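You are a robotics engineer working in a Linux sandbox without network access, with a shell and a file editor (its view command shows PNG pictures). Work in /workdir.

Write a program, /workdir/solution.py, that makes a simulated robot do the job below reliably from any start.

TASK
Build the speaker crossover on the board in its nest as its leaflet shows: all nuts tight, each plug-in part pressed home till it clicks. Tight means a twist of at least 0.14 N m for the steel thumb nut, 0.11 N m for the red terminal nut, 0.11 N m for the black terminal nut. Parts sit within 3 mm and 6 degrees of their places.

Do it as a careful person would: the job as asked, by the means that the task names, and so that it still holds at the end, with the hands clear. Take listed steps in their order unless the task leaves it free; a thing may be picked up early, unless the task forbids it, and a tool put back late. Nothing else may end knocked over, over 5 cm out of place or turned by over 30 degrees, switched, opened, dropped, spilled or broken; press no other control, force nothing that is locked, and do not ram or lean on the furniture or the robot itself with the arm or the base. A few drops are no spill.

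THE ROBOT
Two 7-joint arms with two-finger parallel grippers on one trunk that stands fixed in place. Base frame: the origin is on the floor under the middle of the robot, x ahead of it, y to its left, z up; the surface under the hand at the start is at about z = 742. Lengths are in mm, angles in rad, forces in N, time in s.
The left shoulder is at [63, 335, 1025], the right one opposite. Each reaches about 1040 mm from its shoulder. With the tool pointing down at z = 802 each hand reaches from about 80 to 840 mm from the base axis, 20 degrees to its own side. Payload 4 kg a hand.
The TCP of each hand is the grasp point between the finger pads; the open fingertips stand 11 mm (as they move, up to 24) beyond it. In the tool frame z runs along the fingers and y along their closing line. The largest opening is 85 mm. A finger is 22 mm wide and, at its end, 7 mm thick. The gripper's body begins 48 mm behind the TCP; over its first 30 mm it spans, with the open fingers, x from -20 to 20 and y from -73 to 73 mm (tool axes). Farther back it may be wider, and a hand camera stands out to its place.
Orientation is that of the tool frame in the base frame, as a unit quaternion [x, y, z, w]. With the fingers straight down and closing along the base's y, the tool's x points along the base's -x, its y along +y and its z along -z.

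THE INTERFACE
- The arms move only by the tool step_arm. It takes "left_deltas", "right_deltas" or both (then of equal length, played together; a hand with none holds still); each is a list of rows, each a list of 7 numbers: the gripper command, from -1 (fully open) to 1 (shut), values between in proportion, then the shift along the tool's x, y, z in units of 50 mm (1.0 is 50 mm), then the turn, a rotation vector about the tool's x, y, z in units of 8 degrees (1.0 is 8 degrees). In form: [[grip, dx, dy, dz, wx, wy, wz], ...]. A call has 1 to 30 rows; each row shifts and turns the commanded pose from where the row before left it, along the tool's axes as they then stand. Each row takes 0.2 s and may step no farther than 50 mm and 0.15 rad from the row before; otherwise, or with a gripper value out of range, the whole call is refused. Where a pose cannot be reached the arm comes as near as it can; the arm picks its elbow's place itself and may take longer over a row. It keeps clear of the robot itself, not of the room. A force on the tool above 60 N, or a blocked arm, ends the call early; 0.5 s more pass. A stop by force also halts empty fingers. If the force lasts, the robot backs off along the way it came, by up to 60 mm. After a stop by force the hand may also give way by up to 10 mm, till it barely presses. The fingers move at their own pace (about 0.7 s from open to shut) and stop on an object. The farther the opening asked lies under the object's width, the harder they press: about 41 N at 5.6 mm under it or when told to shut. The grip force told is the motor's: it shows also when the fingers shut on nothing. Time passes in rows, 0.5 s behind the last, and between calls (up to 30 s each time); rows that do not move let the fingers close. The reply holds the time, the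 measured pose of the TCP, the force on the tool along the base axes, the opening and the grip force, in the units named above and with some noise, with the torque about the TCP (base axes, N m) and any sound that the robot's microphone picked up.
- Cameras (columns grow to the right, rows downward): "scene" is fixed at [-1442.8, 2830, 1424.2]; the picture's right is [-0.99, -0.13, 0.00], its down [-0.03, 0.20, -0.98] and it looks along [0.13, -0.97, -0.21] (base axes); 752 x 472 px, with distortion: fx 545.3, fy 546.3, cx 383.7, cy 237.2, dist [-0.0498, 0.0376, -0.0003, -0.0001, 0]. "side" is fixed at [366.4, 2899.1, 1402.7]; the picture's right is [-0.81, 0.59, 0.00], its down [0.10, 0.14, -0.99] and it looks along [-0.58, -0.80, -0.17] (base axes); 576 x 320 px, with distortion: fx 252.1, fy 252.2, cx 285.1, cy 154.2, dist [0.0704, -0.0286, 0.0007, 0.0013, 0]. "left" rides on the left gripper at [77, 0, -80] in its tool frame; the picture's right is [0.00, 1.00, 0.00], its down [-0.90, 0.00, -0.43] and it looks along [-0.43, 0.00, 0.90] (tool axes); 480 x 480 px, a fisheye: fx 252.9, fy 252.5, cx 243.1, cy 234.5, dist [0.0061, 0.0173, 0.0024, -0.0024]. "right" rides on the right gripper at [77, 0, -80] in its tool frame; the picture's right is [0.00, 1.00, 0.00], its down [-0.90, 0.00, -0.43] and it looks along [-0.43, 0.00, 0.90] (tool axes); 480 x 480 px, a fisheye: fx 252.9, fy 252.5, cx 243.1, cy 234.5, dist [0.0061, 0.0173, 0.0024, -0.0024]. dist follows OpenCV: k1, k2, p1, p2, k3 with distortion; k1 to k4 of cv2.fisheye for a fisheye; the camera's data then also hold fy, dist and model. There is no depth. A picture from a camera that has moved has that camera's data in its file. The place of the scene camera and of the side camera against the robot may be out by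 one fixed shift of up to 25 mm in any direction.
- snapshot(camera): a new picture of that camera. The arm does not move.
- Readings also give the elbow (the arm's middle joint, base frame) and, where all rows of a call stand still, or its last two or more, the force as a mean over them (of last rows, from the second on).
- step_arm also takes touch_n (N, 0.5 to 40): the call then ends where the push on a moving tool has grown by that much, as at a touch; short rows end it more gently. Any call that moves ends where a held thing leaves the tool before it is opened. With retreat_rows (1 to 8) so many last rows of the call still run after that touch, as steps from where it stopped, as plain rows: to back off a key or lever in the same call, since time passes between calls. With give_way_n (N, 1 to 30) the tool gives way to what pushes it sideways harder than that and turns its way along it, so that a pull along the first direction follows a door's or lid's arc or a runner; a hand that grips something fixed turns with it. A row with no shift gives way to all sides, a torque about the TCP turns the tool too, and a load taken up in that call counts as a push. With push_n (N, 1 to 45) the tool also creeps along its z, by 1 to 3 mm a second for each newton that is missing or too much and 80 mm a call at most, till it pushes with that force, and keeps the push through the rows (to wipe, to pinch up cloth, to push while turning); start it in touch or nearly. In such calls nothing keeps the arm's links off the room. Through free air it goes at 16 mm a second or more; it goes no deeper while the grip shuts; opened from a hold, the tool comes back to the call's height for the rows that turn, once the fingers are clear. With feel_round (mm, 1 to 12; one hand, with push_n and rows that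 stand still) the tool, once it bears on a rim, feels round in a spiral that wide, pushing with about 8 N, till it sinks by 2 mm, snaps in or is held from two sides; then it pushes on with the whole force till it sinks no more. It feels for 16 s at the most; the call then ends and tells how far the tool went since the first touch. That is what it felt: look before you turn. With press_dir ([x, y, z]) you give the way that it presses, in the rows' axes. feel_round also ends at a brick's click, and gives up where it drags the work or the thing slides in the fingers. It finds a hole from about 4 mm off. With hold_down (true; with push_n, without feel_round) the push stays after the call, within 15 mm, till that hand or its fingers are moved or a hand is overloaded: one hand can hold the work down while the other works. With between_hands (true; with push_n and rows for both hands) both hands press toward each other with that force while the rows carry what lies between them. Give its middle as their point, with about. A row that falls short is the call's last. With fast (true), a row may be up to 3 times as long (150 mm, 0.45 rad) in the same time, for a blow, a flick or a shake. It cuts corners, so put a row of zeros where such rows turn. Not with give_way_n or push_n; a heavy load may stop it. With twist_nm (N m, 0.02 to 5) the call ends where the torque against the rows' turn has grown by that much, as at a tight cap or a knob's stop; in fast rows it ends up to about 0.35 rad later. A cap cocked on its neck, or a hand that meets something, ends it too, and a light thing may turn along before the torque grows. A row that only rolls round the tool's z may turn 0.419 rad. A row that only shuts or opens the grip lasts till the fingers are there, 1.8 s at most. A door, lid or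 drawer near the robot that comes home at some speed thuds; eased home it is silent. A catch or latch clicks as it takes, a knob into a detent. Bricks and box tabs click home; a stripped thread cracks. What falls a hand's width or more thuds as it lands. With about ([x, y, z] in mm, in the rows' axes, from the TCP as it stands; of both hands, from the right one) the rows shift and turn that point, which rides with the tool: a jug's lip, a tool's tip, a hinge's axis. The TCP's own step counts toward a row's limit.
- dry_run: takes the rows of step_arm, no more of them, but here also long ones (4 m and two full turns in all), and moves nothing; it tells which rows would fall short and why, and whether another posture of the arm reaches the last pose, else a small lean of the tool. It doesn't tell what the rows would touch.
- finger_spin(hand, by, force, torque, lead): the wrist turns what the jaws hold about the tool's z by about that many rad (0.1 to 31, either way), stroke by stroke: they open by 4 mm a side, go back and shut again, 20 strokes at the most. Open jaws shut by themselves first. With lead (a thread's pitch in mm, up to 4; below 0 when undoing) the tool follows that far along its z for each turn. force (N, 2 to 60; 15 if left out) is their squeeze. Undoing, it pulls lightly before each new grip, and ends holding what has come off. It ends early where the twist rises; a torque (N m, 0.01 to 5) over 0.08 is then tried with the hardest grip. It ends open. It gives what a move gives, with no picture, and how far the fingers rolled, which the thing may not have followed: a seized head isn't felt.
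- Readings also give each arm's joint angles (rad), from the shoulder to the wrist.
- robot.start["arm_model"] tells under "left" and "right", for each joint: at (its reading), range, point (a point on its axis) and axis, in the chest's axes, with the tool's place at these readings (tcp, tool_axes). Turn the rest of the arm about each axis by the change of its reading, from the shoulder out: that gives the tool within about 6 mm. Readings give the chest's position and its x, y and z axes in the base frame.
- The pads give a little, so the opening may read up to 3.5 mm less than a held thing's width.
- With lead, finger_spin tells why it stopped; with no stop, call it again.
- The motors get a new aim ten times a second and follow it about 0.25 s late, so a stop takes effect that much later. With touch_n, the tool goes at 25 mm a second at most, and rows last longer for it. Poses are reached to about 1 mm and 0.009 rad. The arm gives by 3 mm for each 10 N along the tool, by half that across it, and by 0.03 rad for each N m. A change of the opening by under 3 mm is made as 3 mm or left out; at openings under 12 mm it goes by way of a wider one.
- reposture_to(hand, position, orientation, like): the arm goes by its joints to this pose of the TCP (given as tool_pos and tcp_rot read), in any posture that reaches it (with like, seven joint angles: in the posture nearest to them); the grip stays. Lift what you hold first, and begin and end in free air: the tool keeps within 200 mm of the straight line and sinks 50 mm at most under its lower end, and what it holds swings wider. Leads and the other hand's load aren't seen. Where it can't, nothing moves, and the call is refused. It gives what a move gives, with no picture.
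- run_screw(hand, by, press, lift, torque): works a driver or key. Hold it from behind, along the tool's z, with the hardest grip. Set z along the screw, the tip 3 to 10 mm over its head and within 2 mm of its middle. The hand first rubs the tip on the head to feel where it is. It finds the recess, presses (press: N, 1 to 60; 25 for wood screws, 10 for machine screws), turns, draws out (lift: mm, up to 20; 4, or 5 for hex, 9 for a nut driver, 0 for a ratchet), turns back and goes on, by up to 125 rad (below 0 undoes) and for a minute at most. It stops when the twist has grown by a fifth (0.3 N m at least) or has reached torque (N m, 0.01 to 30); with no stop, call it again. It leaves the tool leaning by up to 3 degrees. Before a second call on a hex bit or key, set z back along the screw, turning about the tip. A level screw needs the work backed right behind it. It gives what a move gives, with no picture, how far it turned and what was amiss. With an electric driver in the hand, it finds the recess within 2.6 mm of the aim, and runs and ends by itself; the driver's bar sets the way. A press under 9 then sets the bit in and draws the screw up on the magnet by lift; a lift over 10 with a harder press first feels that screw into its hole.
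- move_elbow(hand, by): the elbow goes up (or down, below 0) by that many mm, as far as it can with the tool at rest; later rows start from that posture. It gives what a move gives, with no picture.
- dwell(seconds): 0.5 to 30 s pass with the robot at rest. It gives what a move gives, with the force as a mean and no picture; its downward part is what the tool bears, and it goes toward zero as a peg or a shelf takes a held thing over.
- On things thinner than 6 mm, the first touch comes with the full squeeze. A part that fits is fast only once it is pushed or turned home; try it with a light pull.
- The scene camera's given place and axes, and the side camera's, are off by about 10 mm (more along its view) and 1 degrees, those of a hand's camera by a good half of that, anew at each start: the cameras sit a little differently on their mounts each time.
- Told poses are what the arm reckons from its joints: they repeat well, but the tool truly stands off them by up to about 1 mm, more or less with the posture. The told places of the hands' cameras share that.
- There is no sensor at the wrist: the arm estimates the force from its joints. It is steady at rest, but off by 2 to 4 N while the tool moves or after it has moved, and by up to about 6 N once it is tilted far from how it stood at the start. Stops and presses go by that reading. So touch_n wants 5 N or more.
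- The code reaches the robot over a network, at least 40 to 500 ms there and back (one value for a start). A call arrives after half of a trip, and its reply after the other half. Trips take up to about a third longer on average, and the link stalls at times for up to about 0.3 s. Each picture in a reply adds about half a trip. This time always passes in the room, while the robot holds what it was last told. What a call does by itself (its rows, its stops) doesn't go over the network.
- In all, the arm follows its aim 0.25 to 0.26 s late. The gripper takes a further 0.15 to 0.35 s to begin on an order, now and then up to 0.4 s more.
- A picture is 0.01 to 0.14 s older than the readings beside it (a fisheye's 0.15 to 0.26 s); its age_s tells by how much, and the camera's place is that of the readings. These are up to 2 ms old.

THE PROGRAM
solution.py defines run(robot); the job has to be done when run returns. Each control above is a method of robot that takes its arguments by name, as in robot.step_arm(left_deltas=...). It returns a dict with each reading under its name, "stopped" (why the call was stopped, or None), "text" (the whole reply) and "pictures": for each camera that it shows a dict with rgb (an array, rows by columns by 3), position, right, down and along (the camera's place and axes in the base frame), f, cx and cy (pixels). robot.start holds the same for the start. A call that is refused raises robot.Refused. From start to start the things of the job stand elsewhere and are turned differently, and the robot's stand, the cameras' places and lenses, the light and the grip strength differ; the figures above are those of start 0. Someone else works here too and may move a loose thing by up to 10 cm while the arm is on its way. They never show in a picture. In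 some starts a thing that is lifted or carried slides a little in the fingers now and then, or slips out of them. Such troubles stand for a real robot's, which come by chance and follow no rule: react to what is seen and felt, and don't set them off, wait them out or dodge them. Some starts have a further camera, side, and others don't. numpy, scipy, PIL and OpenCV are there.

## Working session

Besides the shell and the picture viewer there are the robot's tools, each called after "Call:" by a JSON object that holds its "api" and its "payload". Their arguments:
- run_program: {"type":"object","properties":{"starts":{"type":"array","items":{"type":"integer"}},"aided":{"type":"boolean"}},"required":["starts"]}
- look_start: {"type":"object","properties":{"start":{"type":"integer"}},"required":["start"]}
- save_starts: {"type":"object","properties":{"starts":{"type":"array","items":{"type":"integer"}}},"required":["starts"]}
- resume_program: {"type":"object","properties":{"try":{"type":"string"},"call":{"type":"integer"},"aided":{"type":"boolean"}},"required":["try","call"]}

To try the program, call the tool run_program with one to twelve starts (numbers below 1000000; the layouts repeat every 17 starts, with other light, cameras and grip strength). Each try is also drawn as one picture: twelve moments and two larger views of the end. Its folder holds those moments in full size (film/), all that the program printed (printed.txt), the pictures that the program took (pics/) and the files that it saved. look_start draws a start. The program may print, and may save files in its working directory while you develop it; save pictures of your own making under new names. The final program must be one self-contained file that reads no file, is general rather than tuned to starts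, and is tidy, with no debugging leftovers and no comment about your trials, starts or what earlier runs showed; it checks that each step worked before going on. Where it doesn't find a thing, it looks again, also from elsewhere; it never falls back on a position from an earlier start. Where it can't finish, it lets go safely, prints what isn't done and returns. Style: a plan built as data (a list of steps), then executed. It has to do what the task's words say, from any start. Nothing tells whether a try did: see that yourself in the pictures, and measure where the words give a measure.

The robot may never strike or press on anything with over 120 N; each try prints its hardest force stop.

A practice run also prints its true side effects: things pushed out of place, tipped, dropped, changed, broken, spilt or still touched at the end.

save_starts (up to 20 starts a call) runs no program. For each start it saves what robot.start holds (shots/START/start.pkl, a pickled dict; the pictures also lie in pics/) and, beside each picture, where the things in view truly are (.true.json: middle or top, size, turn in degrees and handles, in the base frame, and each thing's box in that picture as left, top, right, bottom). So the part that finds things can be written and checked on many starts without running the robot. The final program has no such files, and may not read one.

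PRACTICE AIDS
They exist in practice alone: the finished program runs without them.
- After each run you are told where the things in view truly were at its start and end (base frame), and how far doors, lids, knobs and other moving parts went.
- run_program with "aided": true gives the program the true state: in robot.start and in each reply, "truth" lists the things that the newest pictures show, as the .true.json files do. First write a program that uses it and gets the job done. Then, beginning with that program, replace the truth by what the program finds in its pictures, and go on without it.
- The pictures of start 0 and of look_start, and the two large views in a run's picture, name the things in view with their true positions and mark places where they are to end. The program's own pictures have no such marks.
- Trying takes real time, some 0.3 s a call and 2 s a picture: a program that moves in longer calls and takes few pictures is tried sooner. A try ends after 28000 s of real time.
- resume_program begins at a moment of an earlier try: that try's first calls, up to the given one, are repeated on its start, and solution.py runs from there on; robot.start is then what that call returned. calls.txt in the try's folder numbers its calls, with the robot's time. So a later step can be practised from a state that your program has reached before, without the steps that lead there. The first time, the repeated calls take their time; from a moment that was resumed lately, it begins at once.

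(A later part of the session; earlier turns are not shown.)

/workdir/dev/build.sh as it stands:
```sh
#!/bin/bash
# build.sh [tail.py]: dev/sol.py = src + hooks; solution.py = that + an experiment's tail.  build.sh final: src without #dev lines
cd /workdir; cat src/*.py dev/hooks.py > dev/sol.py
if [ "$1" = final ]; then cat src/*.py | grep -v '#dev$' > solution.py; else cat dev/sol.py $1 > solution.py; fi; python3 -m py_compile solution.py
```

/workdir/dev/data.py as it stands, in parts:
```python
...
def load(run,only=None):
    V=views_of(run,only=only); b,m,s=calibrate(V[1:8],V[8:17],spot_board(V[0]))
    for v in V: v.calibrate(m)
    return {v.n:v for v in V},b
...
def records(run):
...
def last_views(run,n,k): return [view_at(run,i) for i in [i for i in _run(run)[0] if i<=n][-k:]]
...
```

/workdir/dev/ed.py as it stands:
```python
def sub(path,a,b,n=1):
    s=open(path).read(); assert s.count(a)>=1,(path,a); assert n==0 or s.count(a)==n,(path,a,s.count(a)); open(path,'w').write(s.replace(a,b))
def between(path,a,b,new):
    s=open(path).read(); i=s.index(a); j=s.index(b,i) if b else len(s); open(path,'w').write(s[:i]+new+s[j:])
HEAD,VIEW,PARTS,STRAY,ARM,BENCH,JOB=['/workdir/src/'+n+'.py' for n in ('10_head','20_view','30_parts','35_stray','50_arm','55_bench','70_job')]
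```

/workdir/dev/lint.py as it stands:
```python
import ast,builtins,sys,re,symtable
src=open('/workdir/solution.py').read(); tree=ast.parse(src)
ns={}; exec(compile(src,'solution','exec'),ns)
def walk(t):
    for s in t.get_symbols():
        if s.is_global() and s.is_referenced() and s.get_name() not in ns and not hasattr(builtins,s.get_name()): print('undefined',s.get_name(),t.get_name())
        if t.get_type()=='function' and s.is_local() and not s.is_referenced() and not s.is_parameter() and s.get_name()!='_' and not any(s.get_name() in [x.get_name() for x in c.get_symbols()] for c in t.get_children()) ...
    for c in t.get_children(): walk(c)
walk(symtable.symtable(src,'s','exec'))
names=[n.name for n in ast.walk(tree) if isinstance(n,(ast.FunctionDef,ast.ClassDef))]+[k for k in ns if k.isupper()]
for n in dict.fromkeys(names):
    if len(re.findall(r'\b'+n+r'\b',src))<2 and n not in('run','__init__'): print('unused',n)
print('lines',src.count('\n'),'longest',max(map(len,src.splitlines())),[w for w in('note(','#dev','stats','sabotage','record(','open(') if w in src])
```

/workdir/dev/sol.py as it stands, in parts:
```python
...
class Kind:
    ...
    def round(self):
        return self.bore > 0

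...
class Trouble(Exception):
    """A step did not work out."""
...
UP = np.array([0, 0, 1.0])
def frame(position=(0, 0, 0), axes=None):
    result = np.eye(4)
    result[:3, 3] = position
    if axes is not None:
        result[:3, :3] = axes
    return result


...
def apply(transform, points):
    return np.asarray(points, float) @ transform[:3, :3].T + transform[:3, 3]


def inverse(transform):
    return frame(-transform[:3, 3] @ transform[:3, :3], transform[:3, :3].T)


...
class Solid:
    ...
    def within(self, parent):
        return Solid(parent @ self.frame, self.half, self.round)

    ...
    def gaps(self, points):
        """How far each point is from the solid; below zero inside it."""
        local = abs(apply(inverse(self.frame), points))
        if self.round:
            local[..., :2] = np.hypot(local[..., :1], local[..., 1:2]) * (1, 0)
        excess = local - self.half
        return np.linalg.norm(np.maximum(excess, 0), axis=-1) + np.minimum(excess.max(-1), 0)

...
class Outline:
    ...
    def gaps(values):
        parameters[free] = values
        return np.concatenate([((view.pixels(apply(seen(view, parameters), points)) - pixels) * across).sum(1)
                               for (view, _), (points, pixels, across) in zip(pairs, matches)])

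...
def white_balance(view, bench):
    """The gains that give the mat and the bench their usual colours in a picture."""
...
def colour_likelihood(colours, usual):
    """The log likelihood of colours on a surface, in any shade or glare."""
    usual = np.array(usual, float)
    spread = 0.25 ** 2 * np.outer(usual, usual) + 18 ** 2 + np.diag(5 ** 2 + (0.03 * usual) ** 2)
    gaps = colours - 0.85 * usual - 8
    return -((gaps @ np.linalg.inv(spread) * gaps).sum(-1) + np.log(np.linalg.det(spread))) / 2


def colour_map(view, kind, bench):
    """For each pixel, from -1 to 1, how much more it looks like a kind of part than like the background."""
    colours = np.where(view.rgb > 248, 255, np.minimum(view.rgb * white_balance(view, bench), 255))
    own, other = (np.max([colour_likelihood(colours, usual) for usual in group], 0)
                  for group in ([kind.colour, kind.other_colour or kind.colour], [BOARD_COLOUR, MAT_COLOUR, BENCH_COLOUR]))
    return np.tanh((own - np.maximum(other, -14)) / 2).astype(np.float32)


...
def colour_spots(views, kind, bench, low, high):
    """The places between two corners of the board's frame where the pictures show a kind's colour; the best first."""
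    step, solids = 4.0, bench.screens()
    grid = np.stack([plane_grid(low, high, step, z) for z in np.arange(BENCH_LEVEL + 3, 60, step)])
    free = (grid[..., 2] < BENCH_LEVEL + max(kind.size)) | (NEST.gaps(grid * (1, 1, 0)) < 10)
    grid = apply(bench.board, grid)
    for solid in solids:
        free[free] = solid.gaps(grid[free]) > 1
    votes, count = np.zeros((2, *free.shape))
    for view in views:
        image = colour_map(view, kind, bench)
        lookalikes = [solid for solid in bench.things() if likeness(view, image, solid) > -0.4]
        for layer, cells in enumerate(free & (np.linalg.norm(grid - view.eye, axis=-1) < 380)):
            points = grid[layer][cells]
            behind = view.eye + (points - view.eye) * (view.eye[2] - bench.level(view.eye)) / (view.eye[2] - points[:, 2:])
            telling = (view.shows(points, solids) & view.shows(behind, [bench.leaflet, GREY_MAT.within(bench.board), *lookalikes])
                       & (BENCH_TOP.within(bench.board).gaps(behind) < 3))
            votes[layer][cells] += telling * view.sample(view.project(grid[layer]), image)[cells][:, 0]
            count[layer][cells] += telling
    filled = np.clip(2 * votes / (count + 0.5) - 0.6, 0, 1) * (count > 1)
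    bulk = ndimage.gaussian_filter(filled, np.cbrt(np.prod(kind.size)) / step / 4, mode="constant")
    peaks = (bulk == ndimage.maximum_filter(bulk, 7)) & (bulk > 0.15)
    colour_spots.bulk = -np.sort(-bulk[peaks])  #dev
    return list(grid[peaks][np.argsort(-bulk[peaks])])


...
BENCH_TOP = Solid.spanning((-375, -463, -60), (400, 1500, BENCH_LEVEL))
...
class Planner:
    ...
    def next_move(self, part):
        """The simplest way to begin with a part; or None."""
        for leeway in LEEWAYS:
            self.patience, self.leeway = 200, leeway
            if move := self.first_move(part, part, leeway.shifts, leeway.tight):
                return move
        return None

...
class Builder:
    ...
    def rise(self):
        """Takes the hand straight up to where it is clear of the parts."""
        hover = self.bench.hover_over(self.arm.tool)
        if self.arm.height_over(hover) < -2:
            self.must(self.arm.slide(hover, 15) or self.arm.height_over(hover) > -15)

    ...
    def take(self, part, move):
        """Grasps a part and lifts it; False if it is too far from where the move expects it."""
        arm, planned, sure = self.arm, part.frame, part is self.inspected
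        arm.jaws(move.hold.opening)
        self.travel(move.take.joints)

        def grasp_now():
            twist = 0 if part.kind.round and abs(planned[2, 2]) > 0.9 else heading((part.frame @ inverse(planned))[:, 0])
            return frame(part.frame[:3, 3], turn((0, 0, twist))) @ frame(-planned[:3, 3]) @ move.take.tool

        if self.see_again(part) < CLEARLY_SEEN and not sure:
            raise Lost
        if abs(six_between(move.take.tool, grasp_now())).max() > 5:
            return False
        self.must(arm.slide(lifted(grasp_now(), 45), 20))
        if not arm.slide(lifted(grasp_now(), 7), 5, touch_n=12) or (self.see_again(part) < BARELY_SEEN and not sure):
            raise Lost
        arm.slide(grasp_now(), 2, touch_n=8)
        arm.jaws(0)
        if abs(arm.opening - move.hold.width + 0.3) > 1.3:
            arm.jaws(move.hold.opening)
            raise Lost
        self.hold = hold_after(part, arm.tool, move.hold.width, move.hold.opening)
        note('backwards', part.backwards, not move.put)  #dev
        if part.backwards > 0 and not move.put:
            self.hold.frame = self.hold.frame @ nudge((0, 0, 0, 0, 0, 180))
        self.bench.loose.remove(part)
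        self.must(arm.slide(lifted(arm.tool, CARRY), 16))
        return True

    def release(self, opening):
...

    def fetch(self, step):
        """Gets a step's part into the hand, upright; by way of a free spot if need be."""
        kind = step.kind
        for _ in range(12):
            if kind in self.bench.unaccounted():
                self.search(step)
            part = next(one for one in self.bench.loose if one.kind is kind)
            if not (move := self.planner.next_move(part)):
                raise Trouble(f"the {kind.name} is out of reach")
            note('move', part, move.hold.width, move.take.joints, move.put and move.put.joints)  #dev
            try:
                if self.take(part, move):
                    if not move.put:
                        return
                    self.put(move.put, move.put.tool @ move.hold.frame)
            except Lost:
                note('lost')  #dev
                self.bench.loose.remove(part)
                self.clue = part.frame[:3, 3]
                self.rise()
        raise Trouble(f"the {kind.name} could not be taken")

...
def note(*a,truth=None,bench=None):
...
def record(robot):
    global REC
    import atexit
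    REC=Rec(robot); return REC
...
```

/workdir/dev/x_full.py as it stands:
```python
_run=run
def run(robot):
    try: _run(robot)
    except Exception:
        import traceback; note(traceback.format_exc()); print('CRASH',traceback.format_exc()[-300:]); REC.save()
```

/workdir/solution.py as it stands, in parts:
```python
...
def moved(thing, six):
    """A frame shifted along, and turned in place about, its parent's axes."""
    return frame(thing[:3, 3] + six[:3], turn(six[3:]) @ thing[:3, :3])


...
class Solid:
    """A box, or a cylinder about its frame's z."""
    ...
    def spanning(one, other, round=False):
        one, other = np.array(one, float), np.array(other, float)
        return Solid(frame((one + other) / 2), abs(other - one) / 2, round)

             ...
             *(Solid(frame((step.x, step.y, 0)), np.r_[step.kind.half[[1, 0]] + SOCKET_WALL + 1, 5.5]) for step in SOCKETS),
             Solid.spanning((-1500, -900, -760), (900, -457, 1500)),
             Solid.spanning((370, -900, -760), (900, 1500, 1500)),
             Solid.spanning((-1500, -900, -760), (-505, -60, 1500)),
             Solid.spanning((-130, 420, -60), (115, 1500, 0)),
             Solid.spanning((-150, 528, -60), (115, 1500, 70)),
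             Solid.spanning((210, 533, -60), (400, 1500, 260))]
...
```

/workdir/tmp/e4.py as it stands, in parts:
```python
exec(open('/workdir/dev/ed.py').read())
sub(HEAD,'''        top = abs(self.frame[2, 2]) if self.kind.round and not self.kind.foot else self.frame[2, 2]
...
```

View /workdir/tmp/a.png

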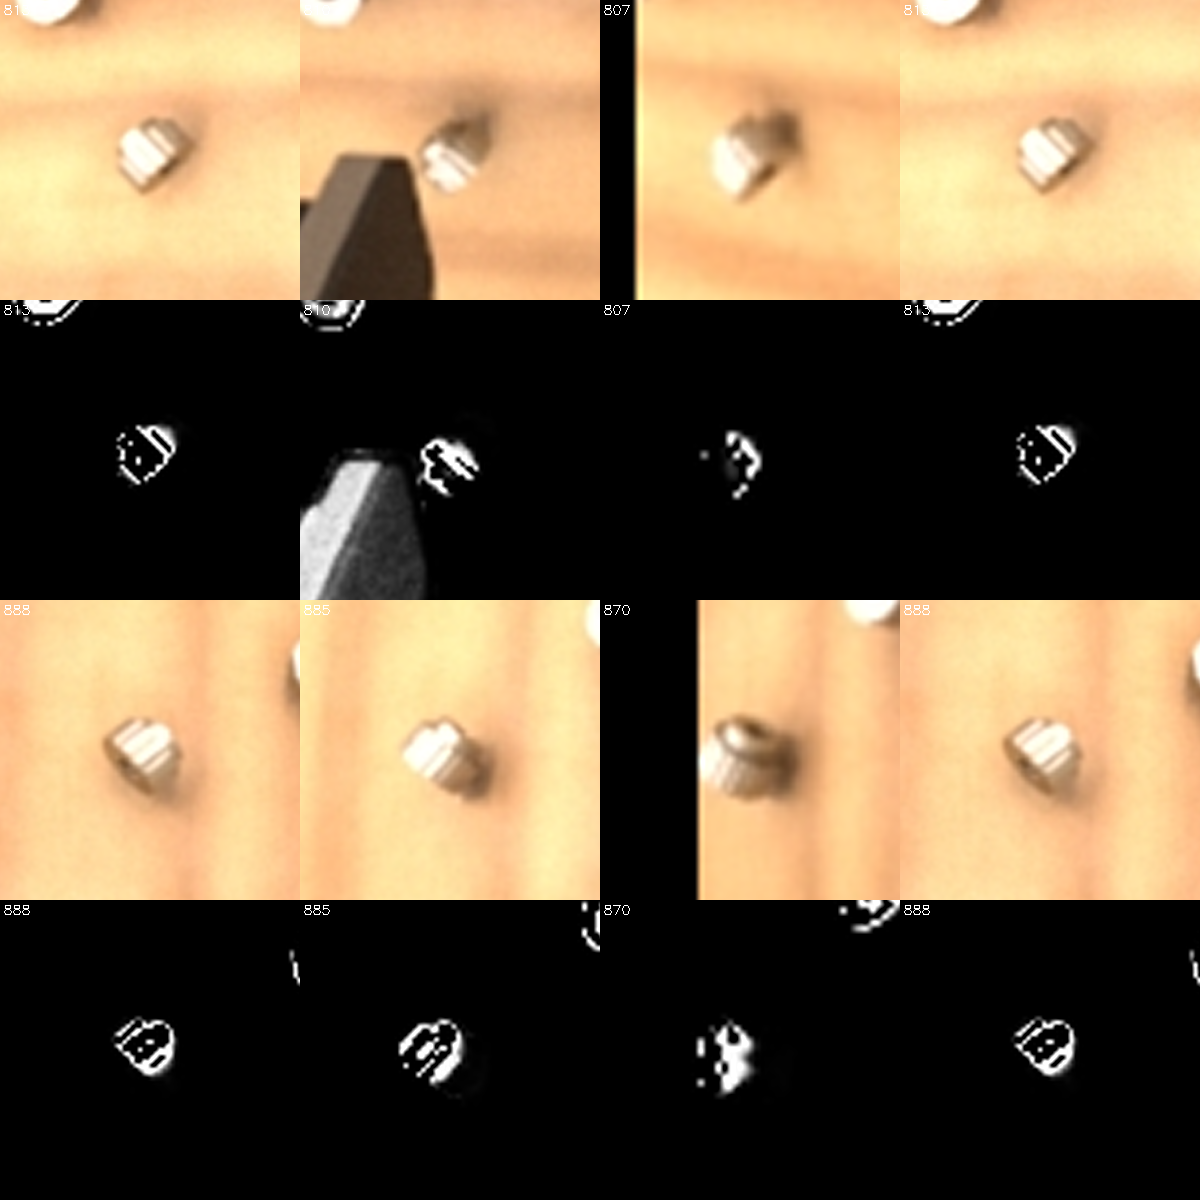

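```bash
cd /workdir && grep -n "STEP 1[2-9]\|hold \|local\|lined up\|MISSED\|set on\|mounted\|TROUBLE\|board " runs/020_start616/trace.txt | sed -n '1p;/STEP 12/,$p' | cut -c1-190 | grep -v "STEP 1[345]" | tail -62
```

```text
1502:   mounted [ 0.14  0.04  0.35  0.11 -0.51 -0.51] 0.94 2.39 ERR [ 0.2 -0.4  1.1]
1583:   hold -0.38 0.01 1.18 0.88 ERR [-0.3 -1.3  0.6]
1584:   local [-0.21  0.53 -0.17  0.    0.   -0.04] 0.99 134
1588:   lined up [-0.36 -0.19 -7.06 -0.08  0.01 -0.35]
1591:   set on [-0.17  0.01 -1.66 -0.16 -0.07  0.14]
1609:   local [ 0.41  0.25 -0.01  0.    0.   -0.06] 0.98 133
1610:   mounted [-0.08  0.26 -0.47 -1.02 -1.3  -0.1 ] 0.88 2.65 ERR [-0.1 -0.2  0. ]
1669:   hold -0.92 0.2 1.15 0.95
1670:   local [-0.05  0.49  0.25  0.    0.   -0.04] 0.9 101
1674:   lined up [-0.2   0.73 -6.44 -0.08 -0.41 -0.02]
1676:   set on [-0.   -0.17 -1.14 -0.24  0.08 -0.02]
1683:   local [ 0.31  0.56 -0.03  0.    0.   -0.02] 0.91 128
1684:   mounted [ 0.25 -0.07  1.34 -0.04  1.3   0.  ] 0.94 2.39
1685:   STEP 16 green LOW plug
1739:   TROUBLE the green LOW plug slipped out
1820:   TROUBLE the green LOW plug slipped out
1914:   hold 1.01 0.05 1.23 1.0
1915:   local [ 0.15  0.66 -0.09  0.    0.   -0.05] 0.92 126
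1919:   lined up [-0.36 -0.43 -6.48 -0.16  0.4  -0.11]
1922:   MISSED [ 0.25 -0.43 -5.08 -0.08 -0.01 -0.11]
1925:   set on [-2.65  0.37 -1.38  0.24  0.15  0.29]
1934:   local [-0.1   0.39  0.02  0.    0.   -0.12] 0.91 160
1935:   mounted [ 0.11 -0.06  0.86  0.47  0.78  0.02] 0.94 2.44
1936:   STEP 17 pink fuse
1995:   TROUBLE the pink fuse slipped out
2079:   TROUBLE the pink fuse slipped out
2167:   hold -0.43 0.15 1.62 0.8
2168:   local [ 0.28  0.38  0.01  0.    0.   -0.15] 1.0 173
2172:   lined up [ 0.04  0.21 -6.98  0.08  0.08  0.03]
2175:   MISSED [ 0.64  0.51 -4.18 -0.32 -0.17  0.03]
2178:   set on [ 1.43 -0.19 -0.28  0.08 -0.09  0.03]
2185:   local [ 0.38  0.34 -0.03  0.    0.   -0.06] 1.0 170
2186:   mounted [-0.4   0.17  0.49 -0.12 -0.44 -0.05] 0.75 1.57
2187:   STEP 18 white resistor
2280:   hold 0.64 -0.01 0.84 0.95 ERR [ 34.  379.9  51.5]
2281:   local [ 0.05 -0.01 -0.04  0.    0.   -0.04] 0.99 131
2285:   lined up [ 0.2   0.29 -6.74 -0.16 -0.16  0.3 ]
2288:   MISSED [ 0.1  -0.11 -5.04 -0.08 -0.08  0.3 ]
2291:   set on [-2.9  -0.11 -1.14  0.    0.16  0.14]
2298:   local [-0.14  0.61 -0.27  0.    0.   -0.08] 0.99 154
2299:   mounted [-0.02 -0.    0.02  0.22 -1.31  0.21] 0.91 1.13 ERR [ 34.1 381.1  31.3]
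2300:   STEP 19 white resistor
2383:   TROUBLE the white resistor slipped out
2468:   hold 0.83 0.0 -0.74 0.67 ERR [-0.3 -1.2  2.6]
2469:   local [-0.    0.61 -0.05  0.    0.   -0.13] 1.0 112
2473:   lined up [ 0.28 -0.87 -6.33 -0.24 -0.11  0.3 ]
2476:   MISSED [-0.01 -0.17 -3.93  0.24  0.05 -0.27]
2479:   set on [-0.41 -0.97 -3.72 -0.49  0.29 -0.11]
2484:   hold 0.82 0.0 -0.75 0.67 ERR [ 0.2 -1.3  3.1]
2485:   local [ 0.39  0.79  0.    0.    0.   -0.06] 1.0 112
2489:   lined up [ 0.26 -0.28 -6.88 -0.   -0.03 -0.04]
2492:   MISSED [ 0.17 -0.28 -3.58 -0.   -0.03 -0.04]
2495:   set on [-0.63  0.42 -3.67  0.73  0.7   0.6 ]
2496:   TROUBLE the white resistor does not go on
2503:   TROUBLE the white resistor slipped out
2586:   TROUBLE the white resistor slipped out
2670:   hold 0.14 -0.01 0.72 0.6 ERR [-0.2 -1.4  0.6]
2671:   local [ 0.34  0.6  -0.09  0.    0.   -0.05] 1.0 69
2675:   lined up [-0.24 -0.09 -7.59 -0.    0.02 -0.03]
2678:   set on [-0.1  -0.09 -1.49 -0.    0.02 -0.03]
2685:   local [ 0.66  0.41 -0.03  0.    0.   -0.06] 0.99 85
2686:   mounted [-0.35 -0.    0.33  0.35 -0.65 -0.2 ] 0.81 1.03 ERR [-0.1 -0.8  0.8]
```

```bash
cd /workdir && grep -n "STEP\|search\|inspected\|TROUBLE\|DROP\|lost" runs/020_start614/trace.txt | sed -n '/STEP 1 /,/STEP 2 /p' | cut -c1-220; grep -n "STEP\|hold \|local\|lined up\|MISSED\|set on\|mounted\|TROUBLE\|board " runs/020_start617/trace.txt | sed -n '1p;/STEP 3 /,/STEP 5 /p' | cut -c1-200
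```

```text
131:   STEP 1 red terminal nut
182:   DROP carry red terminal nut [ 480.44 -416.4   818.87]
185:   TROUBLE the red terminal nut slipped out
200:   search red terminal nut 1 [ 447.21 -430.45  747.22] [0.82] [-250.91 -142.72   69.09  177.28]
218:   inspected red terminal nut [ 447.21 -430.45  747.22] <red terminal nut [ 447.2 -430.3  750.2] top=[ 0.17 -0.01 -0.99] x=91 []> 0.82 [0.72 0.93 0.  ] ERR [1.2 1.7 0.2] tilt 171
285:   lost
299:   search red terminal nut 0 [ 412.32 -655.08  750.68] [0.86] [-319.11 -381.22    0.89  -61.22]
318:   inspected red terminal nut [ 412.32 -655.08  750.68] <red terminal nut [ 413.4 -654.8  749.7] top=[-0.97 -0.25 -0.  ] x=-76 []> 0.87 [0.77 0.92 0.  ] ERR [ 1.4  1.2 -0.3] tilt 90
372:   DROP carry red terminal nut [ 480.29 -415.65  818.27]
375:   TROUBLE the red terminal nut slipped out
390:   search red terminal nut 0 [ 412.2  -416.09  754.68] [0.49] [-250.91 -142.22   69.09  177.78]
407:   inspected red terminal nut [ 412.2  -416.09  754.68] <red terminal nut [ 415.2 -416.8  760.5] top=[-0.01 -0.    1.  ] x=31 []> 0.91 [0.81 0.88 0.  ] ERR [ 1.2  1.2 -0.5] tilt 0
455:   DROP carry red terminal nut [ 466.02 -463.5   795.27]
458:   TROUBLE the red terminal nut slipped out
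473:   search red terminal nut 0 [ 461.84 -419.71  750.68] [0.86 0.51] [-265.27 -189.91   54.73  130.09]
491:   inspected red terminal nut [ 461.84 -419.71  750.68] <red terminal nut [ 463.2 -419.3  752. ] top=[-0.97  0.24 -0.  ] x=-104 []> 0.78 [0.68 0.86 0.  ] ERR [ 1.2  1.7 -0. ] tilt 90
508:   DROP carry red terminal nut [ 462.7  -419.47  794.68]
511:   TROUBLE the red terminal nut slipped out
526:   search red terminal nut 0 [ 561.29 -334.87  766.68] [0.34 0.16] [-269.71 -145.2    50.29  174.8 ]
544:   inspected red terminal nut [ 561.29 -334.87  766.68] <red terminal nut [ 556.3 -342.8  766.8] top=[ 0.77 -0.01  0.64] x=90 []> 0.34 [0.4  0.67 3.18] ERR [352.3 133.2  16.8] tilt 90
545:   search red terminal nut 0 [ 505.28 -330.94  762.68] [0.34 0.16] [-269.71 -145.2    50.29  174.8 ]
563:   inspected red terminal nut [ 505.28 -330.94  762.68] <red terminal nut [ 493.4 -320.2  768.5] top=[-0.68 -0.    0.73] x=-89 []> 0.2 [ 0.44 -0.81  1.65] ERR [289.4 155.8  18.5] tilt 90
592:   search red terminal nut 0 [ 560.   -336.67  774.68] [0.53] [-375 -463  400  420]
611:   inspected red terminal nut [ 560.   -336.67  774.68] <red terminal nut [ 556.3 -341.   768.6] top=[ 0.77  0.   -0.63] x=83 []> 0.3 [0.38 0.52 3.49] ERR [352.3 135.   18.6] tilt 90
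640:   search red terminal nut 0 [ 555.99 -328.67  766.68] [0.37] [-375 -463  400  420]
658:   inspected red terminal nut [ 555.99 -328.67  766.68] <red terminal nut [ 555.  -340.   767.4] top=[ 0.74 -0.01  0.67] x=99 []> 0.36 [0.39 0.64 2.66] ERR [351.  136.   17.4] tilt 90
659:   TROUBLE the red terminal nut is not to be found
674:   search red terminal nut 0 [ 561.29 -334.87  766.68] [0.35] [-269.71 -145.2    50.29  174.8 ]
692:   inspected red terminal nut [ 561.29 -334.87  766.68] <red terminal nut [ 556.  -343.   767.2] top=[ 0.77 -0.    0.63] x=91 []> 0.36 [0.39 0.66 2.72] ERR [352.  133.   17.2] tilt 90
721:   search red terminal nut 0 [ 560.   -336.67  774.68] [0.5] [-375 -463  400  420]
740:   inspected red terminal nut [ 560.   -336.67  774.68] <red terminal nut [ 555.9 -343.   767.5] top=[ 0.79 -0.    0.62] x=89 []> 0.36 [0.38 0.61 2.41] ERR [351.9 133.   17.5] tilt 90
769:   search red terminal nut 1 [ 208.7  -474.03  749.67] [0.36] [-375 -463  400  420]
787:   inspected red terminal nut [ 208.7  -474.03  749.67] <red terminal nut [ 204.6 -475.8  749.1] top=[-0.52  0.85  0.03] x=-149 []> 0.78 [0.68 0.92 0.  ] ERR [ 0.6  0.2 -0.9] tilt 90
899:   STEP 2 large coil
55:   board [ 570.43 -484.47  760.41] 0.01 0.95
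257:   STEP 3 medium coil
278:   TROUBLE the medium coil slipped out
334:   TROUBLE the medium coil slipped out
392:   TROUBLE the medium coil slipped out
453:   hold 1.3 0.25 -2.88 0.76 ERR [0.9 1.  4.5]
454:   local [ 0.22 -0.49  0.27  0.    0.   -0.17] 0.9 83
458:   lined up [ -0.01  -0.4  -43.71   0.23  -0.34   0.05]
462:   MISSED [ 0.26  0.2  -3.11  0.11  0.01 -0.06]
465:   set on [-2.34 -0.29 -2.9  -0.23  0.92  0.17]
469:   hold 1.07 0.02 -4.32 0.75 ERR [ 0.5 -0.   3.6]
470:   local [-0.49  0.47  0.03  0.    0.   -0.04] 0.95 81
474:   lined up [ -0.3   -0.07 -44.06   0.11   0.01  -0.04]
478:   MISSED [ 0.17  0.03 -3.36 -0.    0.01 -0.04]
481:   set on [ 1.07 -0.97 -2.36 -0.34  0.12  1.22]
487:   local [0.43 0.67 0.29 0.   0.   0.06] 0.95 148
488:   mounted [-0.74  0.16 -1.27 -0.74 -0.06 -0.  ] 0.97 1.01 ERR [ 0.   0.9 -0.6]
489:   STEP 4 small coil
507:   TROUBLE the small coil slipped out
509:   TROUBLE the arm did not get there (stopped in row 1 (right hand): the held thing left the tool; the commanded pose is now the measured one)
566:   hold -0.64 0.18 -2.88 0.64 ERR [1.4 0.5 1.1]
567:   local [ 0.56  0.77  0.14  0.    0.   -0.03] 0.98 65
571:   lined up [  0.5   -0.21 -39.75  -0.11   0.     0.2 ]
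576:   set on [ 0.64  0.19  0.36  0.    0.34 -0.37]
582:   local [0.38 0.45 0.02 0.   0.   0.01] 0.96 92
583:   mounted [-0.19  0.21 -1.75 -0.98 -0.04  0.  ] 0.93 1.22 ERR [ 0.   0.2 -1.3]
584:   STEP 5 clamp disc
```

```bash
cd /workdir && export OMP_NUM_THREADS=1 OPENBLAS_NUM_THREADS=1; cp dev/sol.py tmp/sol_020.py; cat > tmp/e.py <<'E'
exec(open('/workdir/dev/ed.py').read())
sub(STRAY,'''    colours = np.where(view.rgb > 248, 255, np.minimum(view.rgb * white_balance(view, bench), 255))
    own, other = (np.max([colour_likelihood(colours, usual) for usual in group], 0)
''','''    balanced = np.minimum(view.rgb * white_balance(view, bench), 255)
    readings = balanced, np.where(view.rgb > 248, 255, balanced)    # a channel at its top may stand for more
    own, other = (np.max([colour_likelihood(colours, usual) for colours in readings for usual in group], 0)
''')
sub(STRAY,'''                       & (BENCH_TOP.within(bench.board).gaps(behind) < 3))
''','''                       & (BENCH_TOP.within(bench.board).gaps(behind - 20 * UP) < -6))
''')
sub(JOB,'''            if not (move := self.planner.next_move(part)):
                raise Trouble(f"the {kind.name} is out of reach")
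''','''            if not (move := self.planner.next_move(part)):
                self.lose_track_of(part)
                self.in_vain.append(self.clue)
                raise Trouble(f"the {kind.name} is out of reach")
''')
sub(JOB,'''                self.bench.loose.remove(part)
                self.clue = part.frame[:3, 3]
                self.rise()
''','''                self.lose_track_of(part)
                self.rise()
''')
sub(JOB,'''    def fetch(self, step):
''','''    def lose_track_of(self, part):
        """Has a part looked for anew, beginning where it was thought to be."""
        self.bench.loose.remove(part)
        self.clue = part.frame[:3, 3]

    def fetch(self, step):
''')
E
python3 tmp/e.py; dev/build.sh dev/x_full.py; cp tmp/solution_017.py solution.py
cat > tmp/t_spots4.py <<'E'
import sys;sys.path.insert(0,'/workdir/dev');sys.path.insert(0,'/workdir/tmp')
from data import *
import sol_020 as old
C=pickle.load(open('/workdir/tmp/cases_spots.pkl','rb'))
C=[('020_start609',819,np.array([384,-66,751.])),('020_start609',894,np.array([384,-66,751.])),('018_start605',449,np.array([577,-483,767.]))]+C[::-1]
out=[]
for run,n,pos in C:
    _,_,kind,args,bench=[r for r in records(run) if r[0]==n and r[1]=='search'][0]; c=args[-1]
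    V=last_views(run,n,9 if c[2]-c[0]>400 else 4); row=[]
    sat=np.mean([(v.rgb>248).any(-1).mean() for v in V])
    if sat<0.02 and len(out)>2: continue
    for M in (old,sol):
        sp=M.colour_spots(V,kind,bench,c[:2],c[2:]); d=[abs(p-pos).max() for p in sp]
        k=next((i for i,x in enumerate(d) if x<13),-1); B=list(M.colour_spots.bulk)
        own=B.pop(k) if k>=0 else 0; row.append((k,round(own,2),round(max(B+[0]),2)))
    out.append(row); print(run[-3:],n,kind.name[:12],apply(inverse(bench.board),pos).round(),'wide' if c[2]-c[0]>400 else '',round(sat,2),[tuple(map(float,x)) for x in row],flush=True)
A=np.array(out); print('rank0',(A[:,:,0]==0).sum(0),'top3',((A[:,:,0]>=0)&(A[:,:,0]<3)).sum(0),'own',A[:,:,1].mean(0),'false',A[:,:,2].mean(0))
E
timeout 560 python3 tmp/t_spots4.py
```

```text
609 819 steel thumb  [-185.  369.  -10.] wide 0.15 [(-1.0, 0.0, 0.27), (0.0, 0.53, 0.26)]
609 894 steel thumb  [-185.  369.  -10.] wide 0.14 [(-1.0, 0.0, 0.22), (0.0, 0.54, 0.36)]
605 449 clamp disc [  8. -48.   7.] wide 0.0 [(0.0, 0.58, 0.0), (0.0, 0.58, 0.0)]
604 1584 white resist [-111.  -93.   -1.]  0.04 [(-1.0, 0.0, 0.0), (0.0, 0.51, 0.22)]
604 1045 blue capacit [-113. -111.   -7.]  0.06 [(0.0, 0.28, 0.0), (0.0, 0.28, 0.0)]
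604 968 blue capacit [-112. -110.   -7.]  0.1 [(0.0, 0.16, 0.0), (0.0, 0.19, 0.0)]
596 1171 blue capacit [-124.  -23.  -11.]  0.02 [(0.0, 0.24, 0.0), (0.0, 0.24, 0.0)]
596 323 black termin [-193.   19.  -10.]  0.03 [(0.0, 0.79, 0.0), (0.0, 0.79, 0.0)]
596 279 black termin [-110.  -12.   -9.]  0.03 [(0.0, 0.85, 0.0), (0.0, 0.85, 0.0)]
596 185 black termin [-185.   42.  -10.]  0.03 [(0.0, 0.71, 0.0), (0.0, 0.71, 0.0)]
596 111 black termin [-108.   -6.   -9.]  0.04 [(0.0, 0.87, 0.0), (0.0, 0.87, 0.0)]
578 812 blue capacit [-12. -34.  11.]  0.04 [(0.0, 0.83, 0.23), (0.0, 0.84, 0.23)]
578 447 medium coil [46.  1. 11.]  0.02 [(0.0, 0.69, 0.22), (0.0, 0.69, 0.22)]
573 108 black termin [-144.    0.  -11.]  0.02 [(0.0, 0.74, 0.17), (0.0, 0.74, 0.17)]
560 1101 orange HIGH  [ -74. -117.   15.]  0.02 [(0.0, 0.58, 0.0), (0.0, 0.58, 0.0)]
560 778 blue capacit [-16. -92.  12.]  0.02 [(0.0, 0.19, 0.0), (0.0, 0.19, 0.0)]
560 325 small coil [ 11. -57.   9.]  0.02 [(0.0, 0.87, 0.22), (0.0, 0.87, 0.22)]
560 261 medium coil [47.  0. 11.]  0.03 [(0.0, 0.74, 0.2), (0.0, 0.74, 0.2)]
560 91 black termin [-64.  72.  27.]  0.03 [(0.0, 0.68, 0.16), (0.0, 0.68, 0.16)]
rank0 [16 19] top3 [16 19] own [0.52 0.6 ] false [0.09 0.11]
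```

```bash
cd /workdir && export OMP_NUM_THREADS=1 OPENBLAS_NUM_THREADS=1; dev/build.sh final; python3 dev/lint.py; grep -n "#dev\|note(\|sabotage\|record(\|open(\|truth" solution.py; wc -l solution.py; awk 'length>130' solution.py; diff tmp/solution_017.py solution.py; rm -rf tmp/src_021; cp -r src tmp/src_021; cp solution.py tmp/solution_021.py
```

```text
undefined step top
undefined yaw top
undefined tilt top
undefined x top
undefined ys top
undefined y top
unused local tip fingers
unused local line match_edges
unused local marks misfit
unused local slope find_leaflet
unused local shows colour_misfit
unused local letters lettering
unused local group genexpr
unused local field edge_matcher
unused local kind mounting_move
unused local extra shifting_moves
unused local tilt shifting_moves
unused local aside shifting_moves
unused local line shifting_moves
unused local width shifting_moves
unused local point search
unused local side search
lines 1931 longest 135 []
1931 solution.py
            return inverse(view.camera) @ view.tool @ moved(hold.frame, np.r_[change[0] * across + (0, change[1], 0), 0, change[2], 0])
42,44c42,44
< RED_NUT = Kind("red terminal nut", (20, 20, 18), (170, 63, 49), 8, 6.6, 4.5)
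< BLACK_NUT = Kind("black terminal nut", (20, 20, 18), (54, 51, 44), 8, 6.6, 4.5)
< THUMB_NUT = Kind("steel thumb nut", (22, 22, 14), (183, 171, 153), 9, 6.6, 3.5, other_colour=GLEAM)
---
> RED_NUT = Kind("red terminal nut", (20, 20, 18), (170, 63, 49), 8, 6.6, 4)
> BLACK_NUT = Kind("black terminal nut", (20, 20, 18), (54, 51, 44), 8, 6.6, 4)
> THUMB_NUT = Kind("steel thumb nut", (22, 22, 14), (183, 171, 153), 9, 6.6, 4, other_colour=GLEAM)
101c101,102
< THREAD_PITCH, FOOT_RADIUS = 1.0, 6.5
---
> THREAD_PITCH = 1.0
> FOOT_SHARE = 0.72       # of a nut's width
262c263
<         points[points[:, 2] < self.kind.foot - self.kind.half[2] - 0.1, :2] *= FOOT_RADIUS / self.kind.half[0]
---
>         points[points[:, 2] < self.kind.foot - self.kind.half[2] - 0.1, :2] *= FOOT_SHARE
597c598
<     rims = [(top, radius, 28), (kind.foot - top, radius, 28)] + [(-top, FOOT_RADIUS, 18)] * (kind.foot > 0)
---
>     rims = [(top, radius, 28), (kind.foot - top, radius, 28)] + [(-top, FOOT_SHARE * radius, 18)] * (kind.foot > 0)
780c781
<     spread = 0.25 ** 2 * np.outer(usual, usual) + 18 ** 2 + 5 ** 2 * np.eye(3)
---
>     spread = 0.25 ** 2 * np.outer(usual, usual) + 18 ** 2 + np.diag(5 ** 2 + (0.03 * usual) ** 2)
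787,788c788,790
<     colours = np.where(view.rgb > 248, 255, np.minimum(view.rgb * white_balance(view, bench), 255))
<     own, other = (np.max([colour_likelihood(colours, usual) for usual in group], 0)
---
>     balanced = np.minimum(view.rgb * white_balance(view, bench), 255)
>     readings = balanced, np.where(view.rgb > 248, 255, balanced)    # a channel at its top may stand for more
>     own, other = (np.max([colour_likelihood(colours, usual) for colours in readings for usual in group], 0)
814c816
<                        & (BENCH_TOP.within(bench.board).gaps(behind) < 3))
---
>                        & (BENCH_TOP.within(bench.board).gaps(behind - 20 * UP) < -6))
995a998,1001
>     def squeezes(self):
>         return self.reply["right_grip_force"] > 10
> 
>     @property
1090a1097,1098
> NEST_PLATE = Solid.spanning((-96, -141, -60), (96, 141, -8))
> BOARD = Solid.spanning((-85, -130, -60), (85, 130, 0))
1093c1101
< GREY_MAT = Solid.spanning((MAT_EDGE - 5, MAT_HALF_WIDTH - 5, -60), (400, 1500, MAT_LEVEL + 5))
---
> GREY_MAT = Solid.spanning((MAT_EDGE - 5, MAT_HALF_WIDTH - 15, -60), (400, 1500, MAT_LEVEL + 5))
1095,1097c1103,1104
< FURNITURE = [BENCH_TOP, MAT,
<              Solid.spanning((-99, -144, -60), (99, 144, 2)),
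<              *(Solid.spanning((99 * x, 144 * y, 0), (66 * x, 111 * y, 5)) for x in (-1, 1) for y in (-1, 1)),
---
> FURNITURE = [BENCH_TOP, MAT, NEST_PLATE.grown(2), BOARD.grown(2),
>              *(Solid.spanning((98 * x, 143 * y, -20), (62 * x, 107 * y, 4)) for x in (-1, 1) for y in (-1, 1)),
1167c1174
<         return [BENCH_TOP.within(self.board), NEST.grown(-4).within(self.board), self.leaflet, *self.parts(but)]
---
>         return [*(solid.within(self.board) for solid in (BENCH_TOP, NEST_PLATE, BOARD)), self.leaflet, *self.parts(but)]
1263,1264c1270,1271
< def has_purchase(hold):
<     """Whether both pads bear on the part well inside their rims."""
---
> def has_purchase(hold, overlap):
>     """Whether both pads bear on the part inside their rims, and by at least so much behind their tips."""
1266c1273
<     covered = (abs(points[:, 0]) < FINGER_HALF_WIDTH - 1.5) & (points[:, 2] < fingertip(hold.width) - 3)
---
>     covered = (abs(points[:, 0]) < FINGER_HALF_WIDTH - 1.5) & (points[:, 2] < fingertip(hold.width) - overlap)
1269a1277,1300
> def can_be_set_level(move):
>     """Whether the hand keeps off the bench when it sets the part down level."""
>     hold, axes = move.hold, move.taken.levelled()
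>     tool = frame((BENCH_LEVEL + abs(axes[2]) @ hold.kind.half) * UP, axes) @ inverse(hold.frame)
>     return all(hand_is_clear(tool, opening, [BENCH_TOP]) for opening in (hold.opening, hold.width))
> 
> 
> @dataclass(frozen=True)
> class Leeway:
>     """What the planner may resort to in order to get a part into the hand."""
> 
>     shifts: int                         # how often the part may be set down without being turned
>     least_bend: float = ELBOW_BARELY_BENT
>     tight: bool = False                 # whether the jaws may go in with little room, and well off the part's middle
>     by_corners: bool = False
>     overlap: float = 4.5                # of the fingertips and the part, at the least
> 
> 
> LEEWAYS = [Leeway(0, ELBOW_AT_EASE), Leeway(1, ELBOW_AT_EASE), Leeway(1), Leeway(2), Leeway(1, tight=True),
>            *(Leeway(1, tight=True, by_corners=True, overlap=overlap) for overlap in (4.5, 3, 2))]
> # Tilts of the hand, each with the shift aside that brings the pads' lowest corner near the part's middle.
> LEANS = [(0, 0), (15, 6), (-15, -6), (28, 4), (-28, -4), (40, 2), (52, 0)]
> 
> 
1277c1308
<         self.least_bend = ELBOW_AT_EASE     # of the elbow, when a part is taken
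---
>         self.leeway = LEEWAYS[0]
1386c1417,1418
<             if has_purchase(hold) and (visit := self.visit(tool, (hold.opening, width), solids, least_bend=self.least_bend)):
---
>             if (has_purchase(hold, self.leeway.overlap)
>                     and (visit := self.visit(tool, (hold.opening, width), solids, least_bend=self.leeway.least_bend))):
1433,1438c1465,1472
<         tilts, asides = (0, 15, -15, 28, -28, 40, 52), (0, 4, -4, 8, -8, 12, -12) if tight else (0,)
<         floors = (2.5, 6, 10, 15, 20) if tight or not self.bench.settled(part) else (2.5,)
<         for aside, tilt, (line, width) in [*itertools.product(asides, tilts, lines),
<                                            *itertools.product([0], tilts, diagonals(part))]:
<             choices = [(line, width, tilt, [(floor, -UP)], aside) for floor in floors]
<             for move in itertools.islice(self.takes(part, choices, solids, (6,) if tight else (16, LETTING_GO)), 1):
---
>         extras = (0, 4, -4, 8, -8, 12, -12, 16, -16) if tight else (0,)
>         floors = (2, 4.5, 5.8, 10, 15, 20) if tight or not self.bench.settled(part) else (2,)
>         corners = diagonals(part) * self.leeway.by_corners
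>         for extra, (tilt, aside), (line, width) in [*itertools.product(extras, LEANS, lines),
>                                                     *itertools.product(extras, LEANS, corners)]:
>             choices = [(line, width, tilt, [(floor, -UP)], aside + extra) for floor in floors]
>             moves = self.takes(part, choices, solids, (6,) if tight else (16, LETTING_GO))
>             for move in itertools.islice(filter(can_be_set_level, moves), 1):
1461,1464c1495,1497
<         for shifts, tight, bend in ((0, False, ELBOW_AT_EASE), (1, False, ELBOW_AT_EASE),
<                                     (1, False, ELBOW_BARELY_BENT), (2, False, ELBOW_BARELY_BENT), (1, True, ELBOW_BARELY_BENT)):
<             self.patience, self.least_bend = 200, bend
<             if move := self.first_move(part, part, shifts, tight):
---
>         for leeway in LEEWAYS:
>             self.patience, self.leeway = 200, leeway
>             if move := self.first_move(part, part, leeway.shifts, leeway.tight):
1509c1542
< ATTEMPTS = 8
---
> ATTEMPTS = 12
1525a1559
>         self.in_vain = []       # places where the step's part was looked for to no avail
1530,1533c1564,1571
<         """Gives up the attempt if a move was stopped or the held part is gone."""
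<         if self.hold and self.arm.opening < self.hold.width - 4:
<             kind, self.hold, self.clue = self.hold.kind, None, self.arm.tool[:3, 3]
<             raise Trouble(f"the {kind.name} slipped out")
---
>         """Gives up the attempt if a move was stopped, or the held part has turned or is gone."""
>         hold, opening = self.hold, self.arm.opening
>         if hold and opening < hold.width - 4:
>             if opening > min(hold.kind.size) - 2 and self.arm.squeezes:
>                 hold.width = opening
>                 raise Trouble(f"the {hold.kind.name} has turned in the fingers")
>             self.hold, self.clue = None, self.arm.tool[:3, 3]
>             raise Trouble(f"the {hold.kind.name} slipped out")
1614c1652,1654
<             for place in outlined + colour_spots(views, kind, bench, *corners)[:3] + hunches:
---
>             spots = sorted(colour_spots(views, kind, bench, *corners),
>                            key=lambda spot: sum(np.linalg.norm(spot - place) < 20 for place in self.in_vain))
>             for place in outlined + spots[:3] + hunches:
1618a1659
>                 self.in_vain.append(place)
1718a1760,1764
>     def lose_track_of(self, part):
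>         """Has a part looked for anew, beginning where it was thought to be."""
>         self.bench.loose.remove(part)
>         self.clue = part.frame[:3, 3]
> 
1726a1773,1774
>                 self.lose_track_of(part)
>                 self.in_vain.append(self.clue)
1734,1735c1782
<                 self.bench.loose.remove(part)
<                 self.clue = part.frame[:3, 3]
---
>                 self.lose_track_of(part)
1828c1875,1876
<         arm, kind, visit, height, self.clue = self.arm, step.kind, None, None, None
---
>         arm, kind, visit, height = self.arm, step.kind, None, None
>         self.clue, self.in_vain = None, []
```

```bash
cd /workdir && export OMP_NUM_THREADS=1 OPENBLAS_NUM_THREADS=1; cat > tmp/e.py <<'E'
exec(open('/workdir/dev/ed.py').read())
sub(JOB,'''            return inverse(view.camera) @ view.tool @ moved(hold.frame, np.r_[change[0] * across + (0, change[1], 0), 0, change[2], 0])
''','''            six = np.r_[change[0] * across + (0, change[1], 0), 0, change[2], 0]
            return inverse(view.camera) @ view.tool @ moved(hold.frame, six)
''')
sub(BENCH,'''             Solid.spanning((-1500, -900, -760), (900, -457, 1500)),
             Solid.spanning((370, -900, -760), (900, 1500, 1500)),
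             Solid.spanning((-1500, -900, -760), (-505, -60, 1500)),
             Solid.spanning((-130, 420, -60), (115, 1500, 0)),
''','''             Solid.spanning((-1500, -900, -760), (900, -457, 1500)),     # the wall on the right
             Solid.spanning((370, -900, -760), (900, 1500, 1500)),       # the back of the bench
             Solid.spanning((-1500, -900, -760), (-505, -60, 1500)),     # the rack beside the robot
             Solid.spanning((-130, 420, -60), (115, 1500, 0)),           # the things farther left on the bench
''')
E
python3 tmp/e.py; dev/build.sh final; grep -c "#dev\|note(\|sabotage\|record(" solution.py; awk 'length>128' solution.py; rm -rf tmp/src_021; cp -r src tmp/src_021; cp solution.py tmp/solution_021.py; tail -25 solution.py
```

```text
0
            telling = (view.shows(points, solids) & view.shows(behind, [bench.leaflet, GREY_MAT.within(bench.board), *lookalikes])
    def finish(self):
        """Leaves the hand empty and open, well over the bench."""
        if self.planner:
            self.free_hand()
            self.arm.jaws(FULL_OPENING)
            self.travel(self.planner.hub_for(self.arm.joints))



def run(robot):
    builder, to_do = Builder(robot), list(PLAN)
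    try:
        builder.get_ready()
        while to_do:
            builder.do(to_do[0])
            to_do.pop(0)
    except Exception as trouble:    # whatever it was, the hand still has to let go safely
        print(f"Stopped: {trouble}")
    for _ in range(3):
        try:
            builder.finish()
            break
        except Exception as trouble:
            print(f"While letting go: {trouble}")
    print("Not done: " + ", ".join(f"{step.action} {step.kind.name}" for step in to_do) if to_do else "All parts are on.")
```

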